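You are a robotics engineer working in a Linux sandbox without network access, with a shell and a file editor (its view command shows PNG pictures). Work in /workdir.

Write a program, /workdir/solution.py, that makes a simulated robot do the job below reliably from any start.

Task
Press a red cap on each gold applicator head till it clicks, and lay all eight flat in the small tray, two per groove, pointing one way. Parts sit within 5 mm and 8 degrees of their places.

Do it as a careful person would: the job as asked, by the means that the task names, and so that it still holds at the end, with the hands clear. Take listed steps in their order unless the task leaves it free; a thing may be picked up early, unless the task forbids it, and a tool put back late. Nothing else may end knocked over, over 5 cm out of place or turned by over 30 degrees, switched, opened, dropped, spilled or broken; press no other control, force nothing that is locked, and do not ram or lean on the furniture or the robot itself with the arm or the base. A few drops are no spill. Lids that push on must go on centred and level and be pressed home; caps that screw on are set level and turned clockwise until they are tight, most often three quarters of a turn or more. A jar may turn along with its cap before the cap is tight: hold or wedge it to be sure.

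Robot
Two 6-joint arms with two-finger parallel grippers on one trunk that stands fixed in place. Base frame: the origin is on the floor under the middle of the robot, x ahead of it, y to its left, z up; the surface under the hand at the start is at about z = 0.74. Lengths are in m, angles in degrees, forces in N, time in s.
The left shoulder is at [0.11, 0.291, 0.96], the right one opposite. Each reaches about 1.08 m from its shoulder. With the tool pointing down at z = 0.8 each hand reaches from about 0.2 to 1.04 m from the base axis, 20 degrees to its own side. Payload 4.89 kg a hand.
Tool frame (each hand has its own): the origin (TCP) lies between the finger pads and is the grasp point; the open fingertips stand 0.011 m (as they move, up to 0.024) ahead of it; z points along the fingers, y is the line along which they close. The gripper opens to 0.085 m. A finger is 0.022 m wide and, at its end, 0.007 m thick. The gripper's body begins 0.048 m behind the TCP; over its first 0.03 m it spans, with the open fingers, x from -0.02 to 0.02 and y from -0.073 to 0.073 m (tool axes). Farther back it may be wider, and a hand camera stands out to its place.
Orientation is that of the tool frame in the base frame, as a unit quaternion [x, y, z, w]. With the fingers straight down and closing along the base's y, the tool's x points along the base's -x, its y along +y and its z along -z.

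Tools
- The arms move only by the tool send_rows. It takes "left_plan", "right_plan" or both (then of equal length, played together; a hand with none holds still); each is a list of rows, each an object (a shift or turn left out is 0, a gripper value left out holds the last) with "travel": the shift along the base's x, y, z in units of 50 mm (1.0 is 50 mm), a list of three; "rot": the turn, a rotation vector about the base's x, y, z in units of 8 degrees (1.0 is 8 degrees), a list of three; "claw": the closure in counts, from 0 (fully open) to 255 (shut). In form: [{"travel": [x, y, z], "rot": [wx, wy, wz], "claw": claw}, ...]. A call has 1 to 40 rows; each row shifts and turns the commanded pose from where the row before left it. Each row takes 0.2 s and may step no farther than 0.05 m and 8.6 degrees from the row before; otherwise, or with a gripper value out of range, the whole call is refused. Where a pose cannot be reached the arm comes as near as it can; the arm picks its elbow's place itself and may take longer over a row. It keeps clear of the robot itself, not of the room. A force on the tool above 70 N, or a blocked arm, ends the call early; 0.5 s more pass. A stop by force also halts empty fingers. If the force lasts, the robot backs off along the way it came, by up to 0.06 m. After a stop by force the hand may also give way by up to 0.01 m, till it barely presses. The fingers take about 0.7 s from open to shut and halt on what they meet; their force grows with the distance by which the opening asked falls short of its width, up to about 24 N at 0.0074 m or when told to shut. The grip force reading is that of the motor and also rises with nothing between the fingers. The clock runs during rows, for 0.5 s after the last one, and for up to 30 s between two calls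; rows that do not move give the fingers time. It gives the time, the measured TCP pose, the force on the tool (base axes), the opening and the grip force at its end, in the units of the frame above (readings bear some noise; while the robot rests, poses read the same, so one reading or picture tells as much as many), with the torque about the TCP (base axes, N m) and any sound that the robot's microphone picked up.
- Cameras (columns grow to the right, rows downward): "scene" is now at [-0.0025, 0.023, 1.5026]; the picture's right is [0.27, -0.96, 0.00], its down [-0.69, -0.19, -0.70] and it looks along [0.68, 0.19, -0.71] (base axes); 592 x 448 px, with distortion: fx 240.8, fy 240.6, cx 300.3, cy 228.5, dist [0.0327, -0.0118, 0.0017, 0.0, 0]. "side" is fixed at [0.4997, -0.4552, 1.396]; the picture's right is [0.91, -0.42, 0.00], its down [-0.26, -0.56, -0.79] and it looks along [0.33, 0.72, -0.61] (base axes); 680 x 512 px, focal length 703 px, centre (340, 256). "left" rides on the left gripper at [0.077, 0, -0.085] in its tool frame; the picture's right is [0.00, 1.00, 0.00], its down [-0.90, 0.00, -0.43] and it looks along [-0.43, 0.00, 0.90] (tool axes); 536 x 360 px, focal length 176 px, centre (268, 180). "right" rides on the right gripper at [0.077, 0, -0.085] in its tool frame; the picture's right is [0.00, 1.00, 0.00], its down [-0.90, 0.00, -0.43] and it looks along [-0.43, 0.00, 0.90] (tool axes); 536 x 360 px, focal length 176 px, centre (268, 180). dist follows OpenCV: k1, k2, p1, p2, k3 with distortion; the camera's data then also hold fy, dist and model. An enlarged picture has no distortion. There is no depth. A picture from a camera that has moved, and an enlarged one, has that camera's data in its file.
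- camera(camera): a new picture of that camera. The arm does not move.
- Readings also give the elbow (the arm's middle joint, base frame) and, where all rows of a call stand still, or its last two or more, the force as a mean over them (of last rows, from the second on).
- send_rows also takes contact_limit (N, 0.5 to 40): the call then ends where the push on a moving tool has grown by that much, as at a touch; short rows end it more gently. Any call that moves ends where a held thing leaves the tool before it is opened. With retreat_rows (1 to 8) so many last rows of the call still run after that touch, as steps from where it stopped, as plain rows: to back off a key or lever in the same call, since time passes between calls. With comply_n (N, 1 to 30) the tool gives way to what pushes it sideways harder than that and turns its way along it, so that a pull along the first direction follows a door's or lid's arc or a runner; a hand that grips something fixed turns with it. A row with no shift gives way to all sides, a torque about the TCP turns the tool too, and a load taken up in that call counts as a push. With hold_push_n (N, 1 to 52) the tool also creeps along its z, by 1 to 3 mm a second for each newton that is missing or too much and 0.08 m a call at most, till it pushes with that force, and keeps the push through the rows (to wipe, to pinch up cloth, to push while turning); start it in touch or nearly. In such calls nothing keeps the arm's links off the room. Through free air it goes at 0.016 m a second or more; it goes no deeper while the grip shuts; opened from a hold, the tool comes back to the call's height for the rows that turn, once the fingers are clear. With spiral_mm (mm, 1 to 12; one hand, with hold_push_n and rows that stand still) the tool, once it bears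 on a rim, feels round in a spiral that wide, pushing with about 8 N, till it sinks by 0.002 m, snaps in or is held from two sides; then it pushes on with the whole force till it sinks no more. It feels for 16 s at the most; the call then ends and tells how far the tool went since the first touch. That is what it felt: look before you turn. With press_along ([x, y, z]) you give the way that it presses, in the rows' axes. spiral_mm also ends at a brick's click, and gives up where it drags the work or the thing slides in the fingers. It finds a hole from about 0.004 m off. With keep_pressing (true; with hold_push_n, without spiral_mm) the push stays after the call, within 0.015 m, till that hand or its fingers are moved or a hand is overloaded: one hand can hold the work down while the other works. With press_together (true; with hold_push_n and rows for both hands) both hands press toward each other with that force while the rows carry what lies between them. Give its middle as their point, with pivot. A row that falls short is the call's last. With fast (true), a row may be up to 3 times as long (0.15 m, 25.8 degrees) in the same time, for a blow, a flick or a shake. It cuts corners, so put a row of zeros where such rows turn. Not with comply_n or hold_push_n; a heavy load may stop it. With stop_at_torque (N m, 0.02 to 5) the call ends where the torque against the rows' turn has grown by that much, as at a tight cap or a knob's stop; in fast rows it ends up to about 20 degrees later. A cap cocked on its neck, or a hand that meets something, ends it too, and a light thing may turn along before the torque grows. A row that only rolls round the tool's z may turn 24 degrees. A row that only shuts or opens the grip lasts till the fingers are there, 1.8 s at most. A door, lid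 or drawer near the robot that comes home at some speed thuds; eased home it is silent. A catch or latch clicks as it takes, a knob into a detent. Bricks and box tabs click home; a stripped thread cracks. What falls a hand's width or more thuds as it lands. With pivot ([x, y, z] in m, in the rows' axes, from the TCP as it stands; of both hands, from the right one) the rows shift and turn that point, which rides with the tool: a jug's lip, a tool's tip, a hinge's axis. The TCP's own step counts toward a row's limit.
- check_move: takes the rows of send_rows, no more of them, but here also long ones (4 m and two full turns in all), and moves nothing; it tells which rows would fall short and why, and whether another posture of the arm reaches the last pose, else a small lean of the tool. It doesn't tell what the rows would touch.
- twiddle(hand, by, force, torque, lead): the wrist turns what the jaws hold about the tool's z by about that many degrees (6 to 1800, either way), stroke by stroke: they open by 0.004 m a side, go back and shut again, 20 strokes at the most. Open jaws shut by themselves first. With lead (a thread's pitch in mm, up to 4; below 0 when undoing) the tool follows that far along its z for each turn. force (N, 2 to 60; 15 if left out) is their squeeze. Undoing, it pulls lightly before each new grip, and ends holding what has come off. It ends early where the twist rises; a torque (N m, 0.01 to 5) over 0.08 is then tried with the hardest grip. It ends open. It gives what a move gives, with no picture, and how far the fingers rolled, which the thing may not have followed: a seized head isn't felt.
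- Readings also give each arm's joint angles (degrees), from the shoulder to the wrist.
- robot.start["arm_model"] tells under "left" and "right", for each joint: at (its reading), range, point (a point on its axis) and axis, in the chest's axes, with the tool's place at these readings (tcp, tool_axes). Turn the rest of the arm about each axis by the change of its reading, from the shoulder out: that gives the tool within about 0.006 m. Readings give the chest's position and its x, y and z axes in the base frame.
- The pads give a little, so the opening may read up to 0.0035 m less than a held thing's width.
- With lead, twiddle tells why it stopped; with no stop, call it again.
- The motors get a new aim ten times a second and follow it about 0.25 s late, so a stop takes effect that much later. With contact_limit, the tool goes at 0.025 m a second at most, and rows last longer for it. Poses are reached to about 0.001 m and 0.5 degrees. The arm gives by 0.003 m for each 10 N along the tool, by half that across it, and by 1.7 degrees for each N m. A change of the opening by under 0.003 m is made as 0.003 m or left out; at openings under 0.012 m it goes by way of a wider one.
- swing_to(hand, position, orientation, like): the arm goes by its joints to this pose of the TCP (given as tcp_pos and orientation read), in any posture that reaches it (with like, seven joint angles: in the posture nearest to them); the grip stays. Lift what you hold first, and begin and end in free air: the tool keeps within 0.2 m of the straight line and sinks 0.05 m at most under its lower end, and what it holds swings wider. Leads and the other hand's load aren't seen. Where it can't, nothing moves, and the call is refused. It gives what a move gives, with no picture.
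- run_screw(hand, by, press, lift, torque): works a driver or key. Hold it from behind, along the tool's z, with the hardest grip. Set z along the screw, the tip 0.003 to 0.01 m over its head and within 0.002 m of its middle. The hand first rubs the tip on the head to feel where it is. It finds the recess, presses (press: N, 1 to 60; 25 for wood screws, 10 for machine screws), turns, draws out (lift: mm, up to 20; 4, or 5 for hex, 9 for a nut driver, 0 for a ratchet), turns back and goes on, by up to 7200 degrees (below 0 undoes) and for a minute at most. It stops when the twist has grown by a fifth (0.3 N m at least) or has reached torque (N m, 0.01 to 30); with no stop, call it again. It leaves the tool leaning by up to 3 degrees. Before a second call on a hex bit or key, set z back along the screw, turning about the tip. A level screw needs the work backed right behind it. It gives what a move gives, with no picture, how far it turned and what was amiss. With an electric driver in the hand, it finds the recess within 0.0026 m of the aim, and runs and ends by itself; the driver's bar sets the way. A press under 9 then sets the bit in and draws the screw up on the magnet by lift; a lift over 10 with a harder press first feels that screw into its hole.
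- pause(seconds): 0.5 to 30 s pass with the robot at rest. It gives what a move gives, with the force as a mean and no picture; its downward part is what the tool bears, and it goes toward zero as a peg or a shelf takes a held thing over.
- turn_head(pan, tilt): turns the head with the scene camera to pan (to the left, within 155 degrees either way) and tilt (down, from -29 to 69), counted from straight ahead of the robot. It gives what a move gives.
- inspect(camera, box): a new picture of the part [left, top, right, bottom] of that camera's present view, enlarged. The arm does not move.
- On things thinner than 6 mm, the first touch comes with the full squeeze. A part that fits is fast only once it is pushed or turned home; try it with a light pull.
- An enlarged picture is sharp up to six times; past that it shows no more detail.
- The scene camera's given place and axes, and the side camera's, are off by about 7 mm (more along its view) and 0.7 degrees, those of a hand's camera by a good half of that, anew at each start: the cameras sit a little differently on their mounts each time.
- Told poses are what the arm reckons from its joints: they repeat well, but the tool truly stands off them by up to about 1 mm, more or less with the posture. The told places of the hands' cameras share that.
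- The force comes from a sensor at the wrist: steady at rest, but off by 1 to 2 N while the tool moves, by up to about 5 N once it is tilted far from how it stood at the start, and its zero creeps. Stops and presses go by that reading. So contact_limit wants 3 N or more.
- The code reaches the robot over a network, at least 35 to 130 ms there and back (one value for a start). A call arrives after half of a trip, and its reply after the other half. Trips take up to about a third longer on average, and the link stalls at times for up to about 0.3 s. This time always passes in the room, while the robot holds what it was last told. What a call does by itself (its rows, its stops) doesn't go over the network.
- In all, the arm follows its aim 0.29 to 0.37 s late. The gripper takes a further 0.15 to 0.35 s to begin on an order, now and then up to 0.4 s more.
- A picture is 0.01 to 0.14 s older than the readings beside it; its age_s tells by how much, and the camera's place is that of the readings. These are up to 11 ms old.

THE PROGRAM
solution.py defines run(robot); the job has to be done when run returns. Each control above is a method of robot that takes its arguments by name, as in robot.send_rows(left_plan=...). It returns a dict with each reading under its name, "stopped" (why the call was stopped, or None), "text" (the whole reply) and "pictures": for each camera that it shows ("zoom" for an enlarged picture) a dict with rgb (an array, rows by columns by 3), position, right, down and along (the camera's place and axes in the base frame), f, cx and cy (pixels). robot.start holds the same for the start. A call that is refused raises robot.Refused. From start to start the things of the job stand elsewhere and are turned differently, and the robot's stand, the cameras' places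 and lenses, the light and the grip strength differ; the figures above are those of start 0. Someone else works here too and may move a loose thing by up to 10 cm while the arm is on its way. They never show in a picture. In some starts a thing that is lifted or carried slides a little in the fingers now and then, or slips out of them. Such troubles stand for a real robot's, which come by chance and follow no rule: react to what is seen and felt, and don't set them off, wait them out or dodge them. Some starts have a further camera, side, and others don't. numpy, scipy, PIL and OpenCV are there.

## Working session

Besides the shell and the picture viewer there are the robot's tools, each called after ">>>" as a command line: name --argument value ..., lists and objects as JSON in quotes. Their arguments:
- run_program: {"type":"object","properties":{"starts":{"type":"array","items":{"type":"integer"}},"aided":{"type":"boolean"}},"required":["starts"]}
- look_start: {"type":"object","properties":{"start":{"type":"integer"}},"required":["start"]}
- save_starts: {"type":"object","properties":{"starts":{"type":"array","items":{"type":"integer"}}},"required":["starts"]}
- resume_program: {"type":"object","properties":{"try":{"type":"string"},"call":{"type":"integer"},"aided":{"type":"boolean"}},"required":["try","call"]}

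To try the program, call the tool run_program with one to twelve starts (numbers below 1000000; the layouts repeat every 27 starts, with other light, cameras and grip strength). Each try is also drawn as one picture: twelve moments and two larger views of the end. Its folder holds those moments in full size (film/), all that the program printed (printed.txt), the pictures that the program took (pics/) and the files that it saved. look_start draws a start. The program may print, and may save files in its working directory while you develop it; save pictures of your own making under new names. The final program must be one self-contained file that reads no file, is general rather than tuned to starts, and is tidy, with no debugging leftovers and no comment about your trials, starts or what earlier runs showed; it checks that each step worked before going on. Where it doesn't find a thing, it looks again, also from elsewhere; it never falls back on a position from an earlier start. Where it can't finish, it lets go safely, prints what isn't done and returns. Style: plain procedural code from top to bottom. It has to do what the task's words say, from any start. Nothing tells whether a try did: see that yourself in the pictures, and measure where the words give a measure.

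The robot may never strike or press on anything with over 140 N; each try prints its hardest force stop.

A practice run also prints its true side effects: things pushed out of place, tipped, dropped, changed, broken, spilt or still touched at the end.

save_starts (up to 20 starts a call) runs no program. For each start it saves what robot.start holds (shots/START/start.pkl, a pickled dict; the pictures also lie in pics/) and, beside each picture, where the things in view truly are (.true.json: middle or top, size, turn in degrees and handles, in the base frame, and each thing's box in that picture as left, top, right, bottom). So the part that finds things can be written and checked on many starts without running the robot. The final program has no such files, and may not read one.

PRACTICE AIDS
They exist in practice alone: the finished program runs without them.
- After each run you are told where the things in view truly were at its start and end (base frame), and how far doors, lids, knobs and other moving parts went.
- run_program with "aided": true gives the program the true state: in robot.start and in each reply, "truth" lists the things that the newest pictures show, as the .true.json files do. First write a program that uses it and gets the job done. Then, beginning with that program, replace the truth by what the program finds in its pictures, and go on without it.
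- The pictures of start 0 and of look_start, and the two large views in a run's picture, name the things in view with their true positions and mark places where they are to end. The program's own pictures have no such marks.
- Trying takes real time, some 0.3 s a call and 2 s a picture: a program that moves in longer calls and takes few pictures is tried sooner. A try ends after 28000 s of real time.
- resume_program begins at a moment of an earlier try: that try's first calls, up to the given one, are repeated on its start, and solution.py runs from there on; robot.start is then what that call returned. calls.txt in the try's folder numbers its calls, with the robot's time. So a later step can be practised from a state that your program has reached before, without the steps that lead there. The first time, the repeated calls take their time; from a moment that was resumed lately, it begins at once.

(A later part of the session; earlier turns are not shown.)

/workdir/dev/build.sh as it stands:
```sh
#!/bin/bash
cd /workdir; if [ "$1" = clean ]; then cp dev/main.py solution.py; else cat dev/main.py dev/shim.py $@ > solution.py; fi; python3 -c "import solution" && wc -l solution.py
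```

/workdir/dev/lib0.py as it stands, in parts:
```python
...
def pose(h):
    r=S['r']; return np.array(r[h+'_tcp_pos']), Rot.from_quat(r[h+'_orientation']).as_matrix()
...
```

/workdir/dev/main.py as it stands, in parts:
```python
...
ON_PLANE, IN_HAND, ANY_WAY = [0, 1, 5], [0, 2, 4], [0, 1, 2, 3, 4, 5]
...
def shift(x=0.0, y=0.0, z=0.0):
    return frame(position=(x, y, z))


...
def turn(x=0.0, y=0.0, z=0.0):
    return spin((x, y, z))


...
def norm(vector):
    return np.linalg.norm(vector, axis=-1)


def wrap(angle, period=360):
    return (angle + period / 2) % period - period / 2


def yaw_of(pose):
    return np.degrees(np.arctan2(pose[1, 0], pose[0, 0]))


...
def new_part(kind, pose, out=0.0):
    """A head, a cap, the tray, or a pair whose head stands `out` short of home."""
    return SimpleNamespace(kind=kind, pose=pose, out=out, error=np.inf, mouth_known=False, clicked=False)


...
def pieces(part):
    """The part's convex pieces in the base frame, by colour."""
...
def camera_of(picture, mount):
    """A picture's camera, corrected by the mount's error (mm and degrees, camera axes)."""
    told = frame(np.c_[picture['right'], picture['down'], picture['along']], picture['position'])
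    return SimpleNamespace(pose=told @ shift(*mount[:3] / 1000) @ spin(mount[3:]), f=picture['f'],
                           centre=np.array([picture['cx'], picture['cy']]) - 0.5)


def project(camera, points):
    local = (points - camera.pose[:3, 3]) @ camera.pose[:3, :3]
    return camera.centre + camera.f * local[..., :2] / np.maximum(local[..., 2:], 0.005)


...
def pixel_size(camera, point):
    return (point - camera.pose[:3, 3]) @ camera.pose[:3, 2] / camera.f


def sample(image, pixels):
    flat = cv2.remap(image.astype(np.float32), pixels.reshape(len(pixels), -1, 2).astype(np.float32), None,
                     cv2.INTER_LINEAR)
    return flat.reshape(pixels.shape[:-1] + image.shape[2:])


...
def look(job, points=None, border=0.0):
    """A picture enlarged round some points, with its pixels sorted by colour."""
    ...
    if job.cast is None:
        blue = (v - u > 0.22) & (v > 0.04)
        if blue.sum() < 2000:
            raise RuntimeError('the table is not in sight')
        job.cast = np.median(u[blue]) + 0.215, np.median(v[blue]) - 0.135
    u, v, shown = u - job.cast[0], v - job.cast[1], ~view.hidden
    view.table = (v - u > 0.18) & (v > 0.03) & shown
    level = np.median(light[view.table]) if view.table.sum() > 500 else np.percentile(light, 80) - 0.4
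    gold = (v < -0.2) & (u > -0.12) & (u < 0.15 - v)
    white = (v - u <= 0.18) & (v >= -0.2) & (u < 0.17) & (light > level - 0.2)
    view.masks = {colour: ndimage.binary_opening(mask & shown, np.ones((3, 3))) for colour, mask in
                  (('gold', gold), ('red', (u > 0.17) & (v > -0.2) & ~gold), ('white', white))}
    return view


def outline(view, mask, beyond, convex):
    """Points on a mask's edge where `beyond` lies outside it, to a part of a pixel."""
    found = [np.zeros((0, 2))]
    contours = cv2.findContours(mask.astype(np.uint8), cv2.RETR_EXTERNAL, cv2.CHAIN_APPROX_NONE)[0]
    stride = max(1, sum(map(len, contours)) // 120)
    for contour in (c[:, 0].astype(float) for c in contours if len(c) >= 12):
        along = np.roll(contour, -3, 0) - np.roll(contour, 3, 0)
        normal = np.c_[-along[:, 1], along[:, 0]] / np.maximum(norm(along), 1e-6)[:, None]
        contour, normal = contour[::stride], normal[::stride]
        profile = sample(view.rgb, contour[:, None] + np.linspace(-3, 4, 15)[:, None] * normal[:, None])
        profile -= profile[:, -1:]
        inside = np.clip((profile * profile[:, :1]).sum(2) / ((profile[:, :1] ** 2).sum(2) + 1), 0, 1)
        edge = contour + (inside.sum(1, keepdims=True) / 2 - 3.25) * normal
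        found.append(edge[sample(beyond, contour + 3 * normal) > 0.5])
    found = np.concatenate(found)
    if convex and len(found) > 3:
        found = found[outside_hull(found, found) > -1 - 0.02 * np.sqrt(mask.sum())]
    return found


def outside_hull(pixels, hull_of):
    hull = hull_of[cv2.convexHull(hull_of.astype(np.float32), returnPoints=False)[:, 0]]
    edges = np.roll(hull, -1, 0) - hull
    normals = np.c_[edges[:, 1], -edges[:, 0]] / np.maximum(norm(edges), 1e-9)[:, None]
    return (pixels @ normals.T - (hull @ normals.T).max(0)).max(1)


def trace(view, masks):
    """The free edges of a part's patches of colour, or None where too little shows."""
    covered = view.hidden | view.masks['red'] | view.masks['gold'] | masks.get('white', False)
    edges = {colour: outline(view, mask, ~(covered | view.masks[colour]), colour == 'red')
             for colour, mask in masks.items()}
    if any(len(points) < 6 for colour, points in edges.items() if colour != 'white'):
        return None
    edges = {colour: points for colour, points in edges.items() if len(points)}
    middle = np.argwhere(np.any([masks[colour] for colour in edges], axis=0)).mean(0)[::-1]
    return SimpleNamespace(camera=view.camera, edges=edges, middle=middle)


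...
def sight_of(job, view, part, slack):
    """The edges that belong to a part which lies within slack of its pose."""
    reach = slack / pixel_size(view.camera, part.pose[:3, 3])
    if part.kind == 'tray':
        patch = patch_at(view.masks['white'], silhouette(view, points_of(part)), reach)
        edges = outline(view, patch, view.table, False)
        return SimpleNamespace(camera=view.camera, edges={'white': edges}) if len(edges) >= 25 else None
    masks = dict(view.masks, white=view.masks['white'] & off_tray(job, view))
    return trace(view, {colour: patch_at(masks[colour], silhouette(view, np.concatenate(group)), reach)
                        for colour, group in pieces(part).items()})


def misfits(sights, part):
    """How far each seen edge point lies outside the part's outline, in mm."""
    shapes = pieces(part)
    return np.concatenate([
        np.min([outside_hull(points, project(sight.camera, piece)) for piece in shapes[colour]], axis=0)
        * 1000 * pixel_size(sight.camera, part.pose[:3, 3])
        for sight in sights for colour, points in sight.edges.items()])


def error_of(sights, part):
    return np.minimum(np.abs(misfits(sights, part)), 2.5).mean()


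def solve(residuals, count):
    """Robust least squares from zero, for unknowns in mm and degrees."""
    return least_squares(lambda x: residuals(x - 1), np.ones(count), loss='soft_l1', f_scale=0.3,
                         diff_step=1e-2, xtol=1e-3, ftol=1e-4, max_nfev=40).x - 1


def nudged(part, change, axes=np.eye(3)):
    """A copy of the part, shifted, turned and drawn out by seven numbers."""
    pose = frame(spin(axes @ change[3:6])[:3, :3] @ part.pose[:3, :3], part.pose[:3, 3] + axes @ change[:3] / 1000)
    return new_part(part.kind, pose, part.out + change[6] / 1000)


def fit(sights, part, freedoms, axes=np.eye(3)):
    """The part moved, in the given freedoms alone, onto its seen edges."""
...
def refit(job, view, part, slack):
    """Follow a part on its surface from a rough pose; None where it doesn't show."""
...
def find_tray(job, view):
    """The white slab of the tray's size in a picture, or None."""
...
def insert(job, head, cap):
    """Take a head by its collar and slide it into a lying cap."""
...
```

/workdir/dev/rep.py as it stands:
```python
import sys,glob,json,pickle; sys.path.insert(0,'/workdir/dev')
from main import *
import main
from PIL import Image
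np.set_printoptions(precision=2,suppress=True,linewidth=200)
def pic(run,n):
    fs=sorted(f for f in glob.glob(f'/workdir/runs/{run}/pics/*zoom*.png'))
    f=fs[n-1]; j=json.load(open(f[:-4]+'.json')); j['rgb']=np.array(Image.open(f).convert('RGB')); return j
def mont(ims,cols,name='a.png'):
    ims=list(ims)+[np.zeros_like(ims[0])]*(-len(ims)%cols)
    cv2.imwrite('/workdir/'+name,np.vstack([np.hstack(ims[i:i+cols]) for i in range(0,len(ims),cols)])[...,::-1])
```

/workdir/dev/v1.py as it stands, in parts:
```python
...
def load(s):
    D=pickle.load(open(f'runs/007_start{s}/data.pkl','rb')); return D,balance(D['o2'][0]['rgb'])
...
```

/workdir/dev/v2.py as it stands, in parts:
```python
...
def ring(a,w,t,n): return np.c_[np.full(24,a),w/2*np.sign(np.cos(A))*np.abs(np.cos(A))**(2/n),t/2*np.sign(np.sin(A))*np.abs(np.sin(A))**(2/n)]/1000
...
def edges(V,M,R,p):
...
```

View /workdir/a.png

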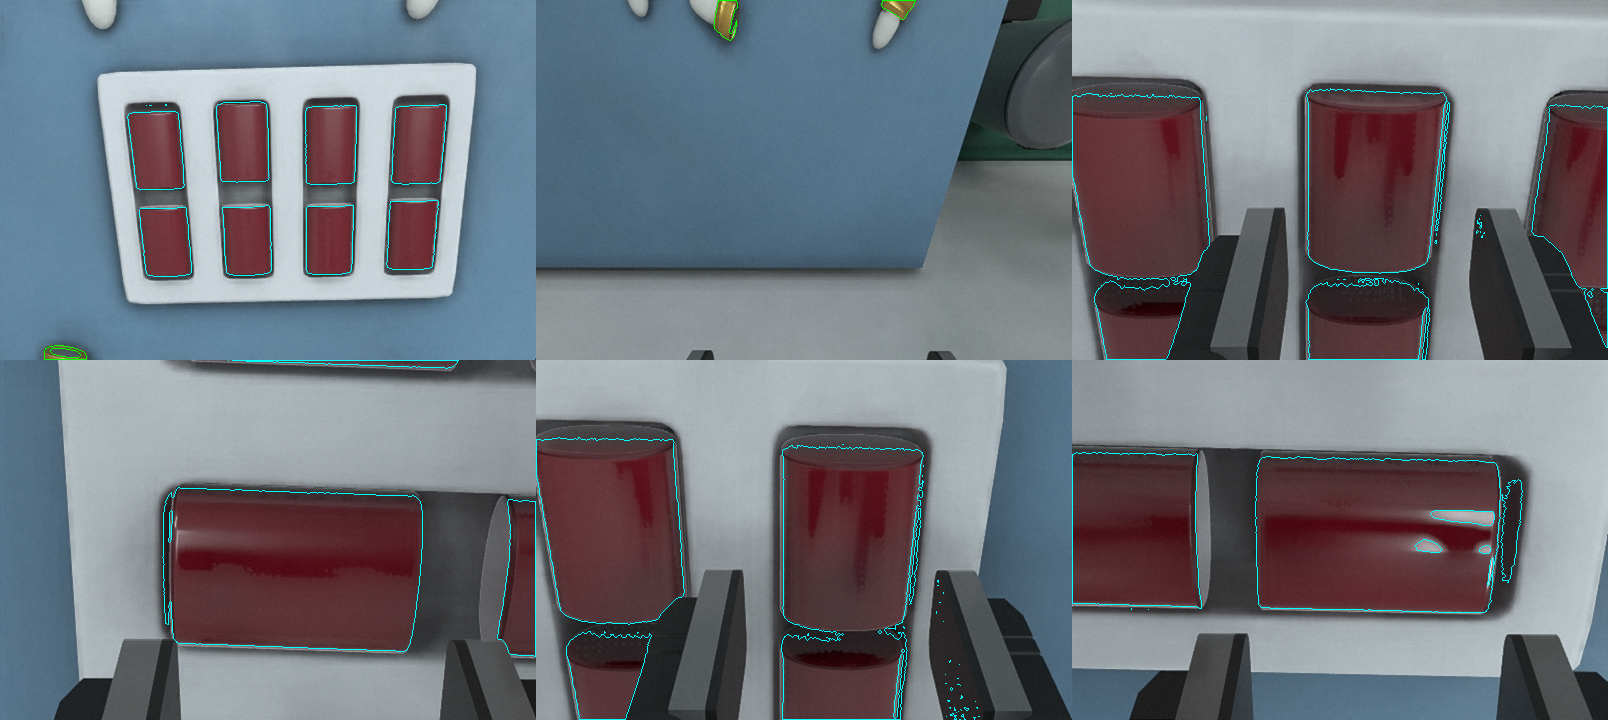

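```bash
cd /workdir; python3 - <<'EOF'
s=open('dev/main.py').read()
def rep(a,b,n=1):
    global s
    assert s.count(a)>=1,a
    s=s.replace(a,b) if n==0 else s.replace(a,b,n)
rep("""    gold = (v < -0.2) & (u > -0.12) & (u < 0.15 - v)
    white = (v - u <= 0.18) & (v >= -0.2) & (u < 0.17) & (light > level - 0.2)
    view.masks = {colour: ndimage.binary_opening(mask & shown, np.ones((3, 3))) for colour, mask in
                  (('gold', gold), ('red', (u > 0.17) & (v > -0.2) & ~gold), ('white', white))}
""","""    r, g, b = np.moveaxis(view.rgb / np.exp((job.cast[0], 0, job.cast[1])), -1, 0)
    view.signals = {'red': r - g, 'gold': g - b, 'white': r}
    gold = (v < -0.2) & (u > -0.12) & (u < 0.15 - v)
    red = (u > 0.17) & (v > -0.2) & (ndimage.uniform_filter(r - g, 3) > 0.13 * np.exp(level)) & ~gold
    white = (v - u <= 0.18) & (v >= -0.2) & (u < 0.17) & (light > level - 0.2)
    view.masks = {colour: ndimage.binary_opening(mask & shown, np.ones((3, 3)))
                  for colour, mask in (('gold', gold), ('red', red), ('white', white))}
""")
rep("def outline(view, mask, beyond, convex):","def outline(view, colour, mask, beyond):")
rep("""        profile = sample(view.rgb, contour[:, None] + np.linspace(-3, 4, 15)[:, None] * normal[:, None])
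        profile -= profile[:, -1:]
        inside = np.clip((profile * profile[:, :1]).sum(2) / ((profile[:, :1] ** 2).sum(2) + 1), 0, 1)
        edge = contour + (inside.sum(1, keepdims=True) / 2 - 3.25) * normal
""","""        profile = sample(view.signals[colour], contour[:, None] + np.linspace(-3, 3, 13)[:, None] * normal[:, None])
        profile -= profile[:, -1:]
        inside = np.clip(profile / np.maximum(profile[:, :3].max(1, keepdims=True), 1), 0, 1)
        edge = contour + (np.maximum.accumulate(inside[:, ::-1], 1).sum(1, keepdims=True) / 2 - 3.25) * normal
""")
rep("if convex and len(found) > 3:","if colour == 'red' and len(found) > 3:")
rep("outline(view, mask, ~(covered | view.masks[colour]), colour == 'red')","outline(view, colour, mask, ~(covered | view.masks[colour]))")
rep("outline(view, patch, view.table, False)","outline(view, 'white', patch, view.table)")
a=s.index("def misfits("); b=s.index("def error_of")
s=s[:a]+'''def misfits(sights, part):
    """How far each seen edge point lies outside the part's outline, in mm."""
    shapes, found = pieces(part), []
    for sight in sights:
        eye = sight.camera.pose[:3, 3]
        for colour, points in sight.edges.items():
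            off = np.min([outside_hull(points, project(sight.camera, piece)) for piece in shapes[colour]], axis=0)
            if colour == 'red':
                # The end of a cap that faces the camera may look dark or grey instead of red.
                ends = shapes['red'][0][:24], shapes['red'][0][-24:]
                end = min(ends, key=lambda ring: norm(ring.mean(0) - eye))
                off = np.maximum(off, np.minimum(-outside_hull(points, project(sight.camera, end)), 0))
            found.append(off * 1000 * pixel_size(sight.camera, part.pose[:3, 3]))
    return np.concatenate(found)


'''+s[b:]
open('dev/main.py','w').write(s)
EOF
cat >> dev/rep.py <<'EOF'
def fake(picture,reading,mount=np.zeros(6),cast=None,tray=None,table=0.74,parts=()):
    job=SimpleNamespace(robot=SimpleNamespace(inspect=lambda **k:{'pictures':{'zoom':picture}}),reading=reading,table=table,mount=mount,cast=cast,tray=tray,parts=list(parts),held=None,troubles=[],lens_size=(536,360),shoulder=np.array([.06,.42,.96]))
    return job,look(job)
def draw(view,sights,part,im=None,tol=0.5):
    im=view.rgb.copy() if im is None else im
    for s in sights:
        E=np.concatenate(list(s.edges.values()))
        for e,r in zip(E,misfits([s],part)): cv2.circle(im,tuple(np.round(e).astype(int).tolist()),1,(255,0,255) if r>tol else (0,0,255) if r<-tol else (0,255,0),-1)
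    for g in pieces(part).values():
        for p in g: cv2.polylines(im,[cv2.convexHull(np.round(project(view.camera,p)).astype('i4'))],True,(255,255,0),1)
    return im
def ps(p): return '%s%s yaw %.1f up %.2f out %.1f err %.2f'%(p.kind,p.pose[:3,3]*1000,yaw_of(p.pose),p.pose[2,2],p.out*1000,p.error)
EOF
cat > dev/t1.py <<'EOF'
from rep import *
ims=[]; ERR={}
for s in (0,2,5,7,12,19):
    D=pickle.load(open(f'/workdir/runs/007_start{s}/data.pkl','rb'))
    job,v=fake(*D['o0']); cast=job.cast; tray=find_tray(job,v); job.tray=tray
    seen=[]
    for k in range(8):
        j,v=fake(*D['k%d'%k],cast=cast,tray=tray); seen.append((v,sight_of(j,v,tray,0.03)))
    def res(x):
        t=nudged(tray,x[6:]@np.eye(7)[ON_PLANE])
        for v,sg in seen: sg.camera=camera_of(v.picture,x[:6])
        return np.r_[misfits([a for _,a in seen],t),x[3:6]]
    x=solve(res,9); x=x+solve(lambda y:res(x+y),9); res(x); tray=nudged(tray,x[6:]@np.eye(7)[ON_PLANE]); mount=x[:6]
    print('==',s,mount,ps(tray),np.array([error_of([a],tray) for _,a in seen]))
    T=[t for t in D['truth'] if 'tray' in t['name']][0]; off=tray.pose[:3,3]-[*T['centre'][:2],0.74]
    caps=[new_part('cap',shift(*(t['centre'][:2]+off[:2]),0.752)@turn(z=t['yaw']-90)) for t in D['truth'] if 'cap' in t['name']]
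    for key in ('k1','k2','k3','k7','c0'):
        j,v=fake(*D[key],mount=mount,cast=cast,tray=tray); im=v.rgb.copy(); R=[]
        for c in caps:
            if key=='c0' and norm(c.pose[:2,3]-D[key][1]['left_tcp_pos'][:2])>0.01: continue
            f=refit(j,v,c,0.012)
            if f is None: continue
            sg=sight_of(j,v,f,0.003); z=fit([sg],f,[0,1,2,5]); R.append(np.r_[(f.pose[:2,3]-c.pose[:2,3])*1000,wrap(yaw_of(f.pose)-yaw_of(c.pose)),f.error,z.pose[2,3]*1000-752]); draw(v,[sg],f,im)
        R=np.array(R); print('  ',key,'mean',R.mean(0),'max',np.abs(R).max(0))
        if s in(0,2,19) and key in('k1','c0'): ims.append(im)
    for k in (0,1):
        P=np.array(D['ct%d'%k][1]['left_tcp_pos']); c=new_part('cap',shift(*P[:2],0.749)@turn(z=-90)); S=[]; o=[]
        for key in ('ct%d'%k,'cv0','cv1'):
            j,v=fake(*D[key],mount=mount,cast=cast,tray=tray); f=refit(j,v,c,0.012); S.append(sight_of(j,v,f,0.003)); o.append(np.r_[(f.pose[:2,3]-c.pose[:2,3])*1000,f.error])
            if k==0 and s in(0,2,19) and key=='cv1': ims.insert(len(ims),draw(v,S[-1:],f))
        print('   table',*o,ps(fit(S,f,ANY_WAY)))
mont(ims,3)
EOF
cd dev; OMP_NUM_THREADS=1 python3 t1.py
```

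```text
== 0 [-5.33 -2.88  4.22  0.04 -0.15 -0.25] tray[671.26 231.48 740.  ] yaw 1.4 up 1.00 out 0.0 err inf [0.2  0.14 0.14 0.2  0.16 0.31 0.15 0.27]
   k1 mean [ 0.5  -0.34  0.45  0.21 -4.47] max [0.88 0.71 1.06 0.34 7.55]
   k2 mean [ 1.32  0.02  0.31  0.38 -4.18] max [2.31 0.4  1.92 0.78 8.83]
   k3 mean [ 0.43  0.26  0.62  0.21 -4.59] max [0.98 0.82 1.8  0.39 9.83]
   k7 mean [ 0.63 -0.73  1.02  0.34 -4.89] max [ 0.98  1.25  2.59  0.69 11.39]
   c0 mean [ 1.02  0.17  0.4   0.27 -0.49] max [1.02 0.17 0.4  0.27 0.49]
   table [0.53 1.67 0.12] [0.32 1.12 0.06] [0.35 1.62 0.05] cap[577.1  -28.56 749.37] yaw -89.8 up 1.00 out 0.0 err 0.07
   table [1.08 1.41 0.1 ] [0.42 1.11 0.07] [0.48 1.6  0.08] cap[526.94 -28.55 749.62] yaw -90.0 up 1.00 out 0.0 err 0.12
== 2 [ 0.78  0.36 -6.85 -0.16  0.   -0.39] tray[450.36 164.74 740.  ] yaw 1.7 up 1.00 out 0.0 err inf [0.16 0.17 0.15 0.31 0.16 0.25 0.23 0.29]
   k1 mean [ 0.06  0.19  0.6   0.2  -4.26] max [0.61 0.86 0.78 0.33 7.12]
   k2 mean [ 0.8   0.14  0.43  0.4  -4.87] max [ 1.81  0.88  0.92  0.78 10.19]
   k3 mean [ 0.08  0.51  0.73  0.25 -5.3 ] max [0.58 1.19 1.42 0.35 7.93]
   k7 mean [ 0.12 -0.37  1.02  0.38 -6.29] max [ 0.74  1.54  2.98  0.64 10.95]
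   c0 mean [ 0.76  0.68  0.62  0.31 -1.09] max [0.76 0.68 0.62 0.31 1.09]
   table [1.12 0.24 0.2 ] [ 1.08 -0.41  0.12] [0.58 0.04 0.13] cap[485.93  25.13 749.36] yaw -90.5 up 1.00 out 0.0 err 0.18
   table [-0.84  0.05  0.11] [-1.23 -0.59  0.1 ] [-1.69 -0.14  0.16] cap[434.68  25.12 749.55] yaw -90.2 up 1.00 out 0.0 err 0.18
== 5 [ 3.32 -0.23 -8.51 -0.21  0.12 -0.16] tray[745.92 180.22 740.  ] yaw 0.3 up 1.00 out 0.0 err inf [0.17 0.21 0.15 0.24 0.15 0.24 0.12 0.21]
   k1 mean [ 0.07 -0.21  0.24  0.2  -4.33] max [0.59 1.01 0.66 0.34 6.75]
   k2 mean [ 0.77  0.33  0.2   0.34 -4.14] max [1.58 1.06 0.84 0.68 8.9 ]
   k3 mean [-0.05  0.63  0.15  0.22 -4.99] max [0.61 1.4  0.88 0.34 8.11]
   k7 mean [ 0.04 -0.1   0.55  0.34 -5.7 ] max [0.5  1.11 1.58 0.54 9.5 ]
   c0 mean [ 0.8  -0.32  0.17  0.26 -0.8 ] max [0.8  0.32 0.17 0.26 0.8 ]
   table [0.62 0.13 0.21] [-0.04  0.03  0.07] [-0.18  1.01  0.06] cap[650.75 310.88 750.05] yaw -90.1 up 1.00 out 0.0 err 0.15
   table [ 0.53 -0.12  0.16] [-0.33 -0.5   0.07] [-0.46  0.54  0.05] cap[600.43 310.57 750.12] yaw -90.9 up 1.00 out 0.0 err 0.13
== 7 [-0.85  1.74  5.83  0.39  0.24 -0.41] tray[801.74 132.41 740.  ] yaw -11.8 up 1.00 out 0.0 err inf [0.17 0.2  0.22 0.15 0.21 0.45 0.25 0.42]
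   k1 mean [-0.05 -0.12  0.11  0.21 -4.15] max [0.71 0.55 0.35 0.33 7.64]
   k2 mean [ 0.98  0.11  0.04  0.33 -3.54] max [ 1.43  0.76  1.22  0.67 10.64]
   k3 mean [-0.    0.45  0.37  0.2  -4.41] max [ 0.65  1.04  1.46  0.44 10.74]
   k7 mean [ 0.39 -0.96  0.97  0.39 -6.1 ] max [ 1.1   1.46  2.8   0.77 13.06]
   c0 mean [ 0.75 -0.33  0.24  0.27 -0.72] max [0.75 0.33 0.24 0.27 0.72]
   table [7.76 1.03 0.89] [ 2.77 -3.27  0.82] [4.08 2.38 0.6 ] cap[ 708.95 -126.05  759.69] yaw -89.7 up 0.86 out 0.0 err 0.24
   table [ 1.05 -0.64  0.14] [-0.23 -0.84  0.18] [-0.06  0.49  0.11] cap[ 657.57 -127.41  750.31] yaw -89.8 up 1.00 out 0.0 err 0.21
== 12 [-2.46  0.09  8.55  0.02 -0.1  -0.29] tray[726.23 170.71 740.  ] yaw -1.5 up 1.00 out 0.0 err inf [0.23 0.16 0.2  0.22 0.17 0.43 0.32 0.48]
   k1 mean [-0.1  -0.06  0.41  0.22 -4.4 ] max [0.68 0.51 0.6  0.35 7.17]
   k2 mean [ 1.12  0.51  0.66  0.37 -4.05] max [2.08 0.79 2.4  0.75 9.83]
   k3 mean [-0.12  0.64  0.58  0.24 -5.27] max [ 0.62  0.91  1.75  0.43 10.56]
   k7 mean [ 0.15 -0.78  0.98  0.36 -5.52] max [ 0.75  1.06  2.85  0.67 11.17]
   c0 mean [ 0.69  0.82  0.51  0.27 -0.47] max [0.69 0.82 0.51 0.27 0.47]
   table [ 1.38 -0.9   0.15] [ 0.85 -1.89  0.08] [ 0.4  -0.04  0.07] cap[630.61 -88.63 750.42] yaw -89.8 up 1.00 out 0.0 err 0.16
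   table [ 1.81 -0.57  0.08] [ 0.66 -1.39  0.08] [0.33 0.15 0.07] cap[581.   -88.39 750.44] yaw -89.9 up 1.00 out 0.0 err 0.17
== 19 [-1.4  -3.94 12.54  0.2   0.28  0.14] tray[753.66 107.02 740.  ] yaw -2.8 up 1.00 out 0.0 err inf [0.21 0.15 0.2  0.18 0.14 0.18 0.13 0.28]
   k1 mean [-0.52  0.48  0.07  0.19 -3.6 ] max [1.18 1.06 0.35 0.3  5.87]
   k2 mean [ 0.48  0.67  0.04  0.37 -3.98] max [1.92 1.13 1.18 0.74 9.39]
   k3 mean [-0.39  1.06  0.28  0.2  -3.89] max [1.23 1.41 0.81 0.34 7.69]
   k7 mean [-0.22  0.1   0.8   0.39 -5.6 ] max [ 0.82  0.81  2.49  0.71 10.9 ]
   c0 mean [ 0.52  0.47  0.2   0.27 -0.46] max [0.52 0.47 0.2  0.27 0.46]
   table [0.26 0.96 0.18] [-0.37  1.04  0.09] [0.12 1.99 0.05] cap[658.94 -83.51 749.67] yaw -89.2 up 1.00 out 0.0 err 0.14
   table [-0.28  0.56  0.09] [-1.21  0.52  0.06] [-0.9   1.66  0.06] cap[608.8  -83.52 749.88] yaw -89.3 up 1.00 out 0.0 err 0.10
```

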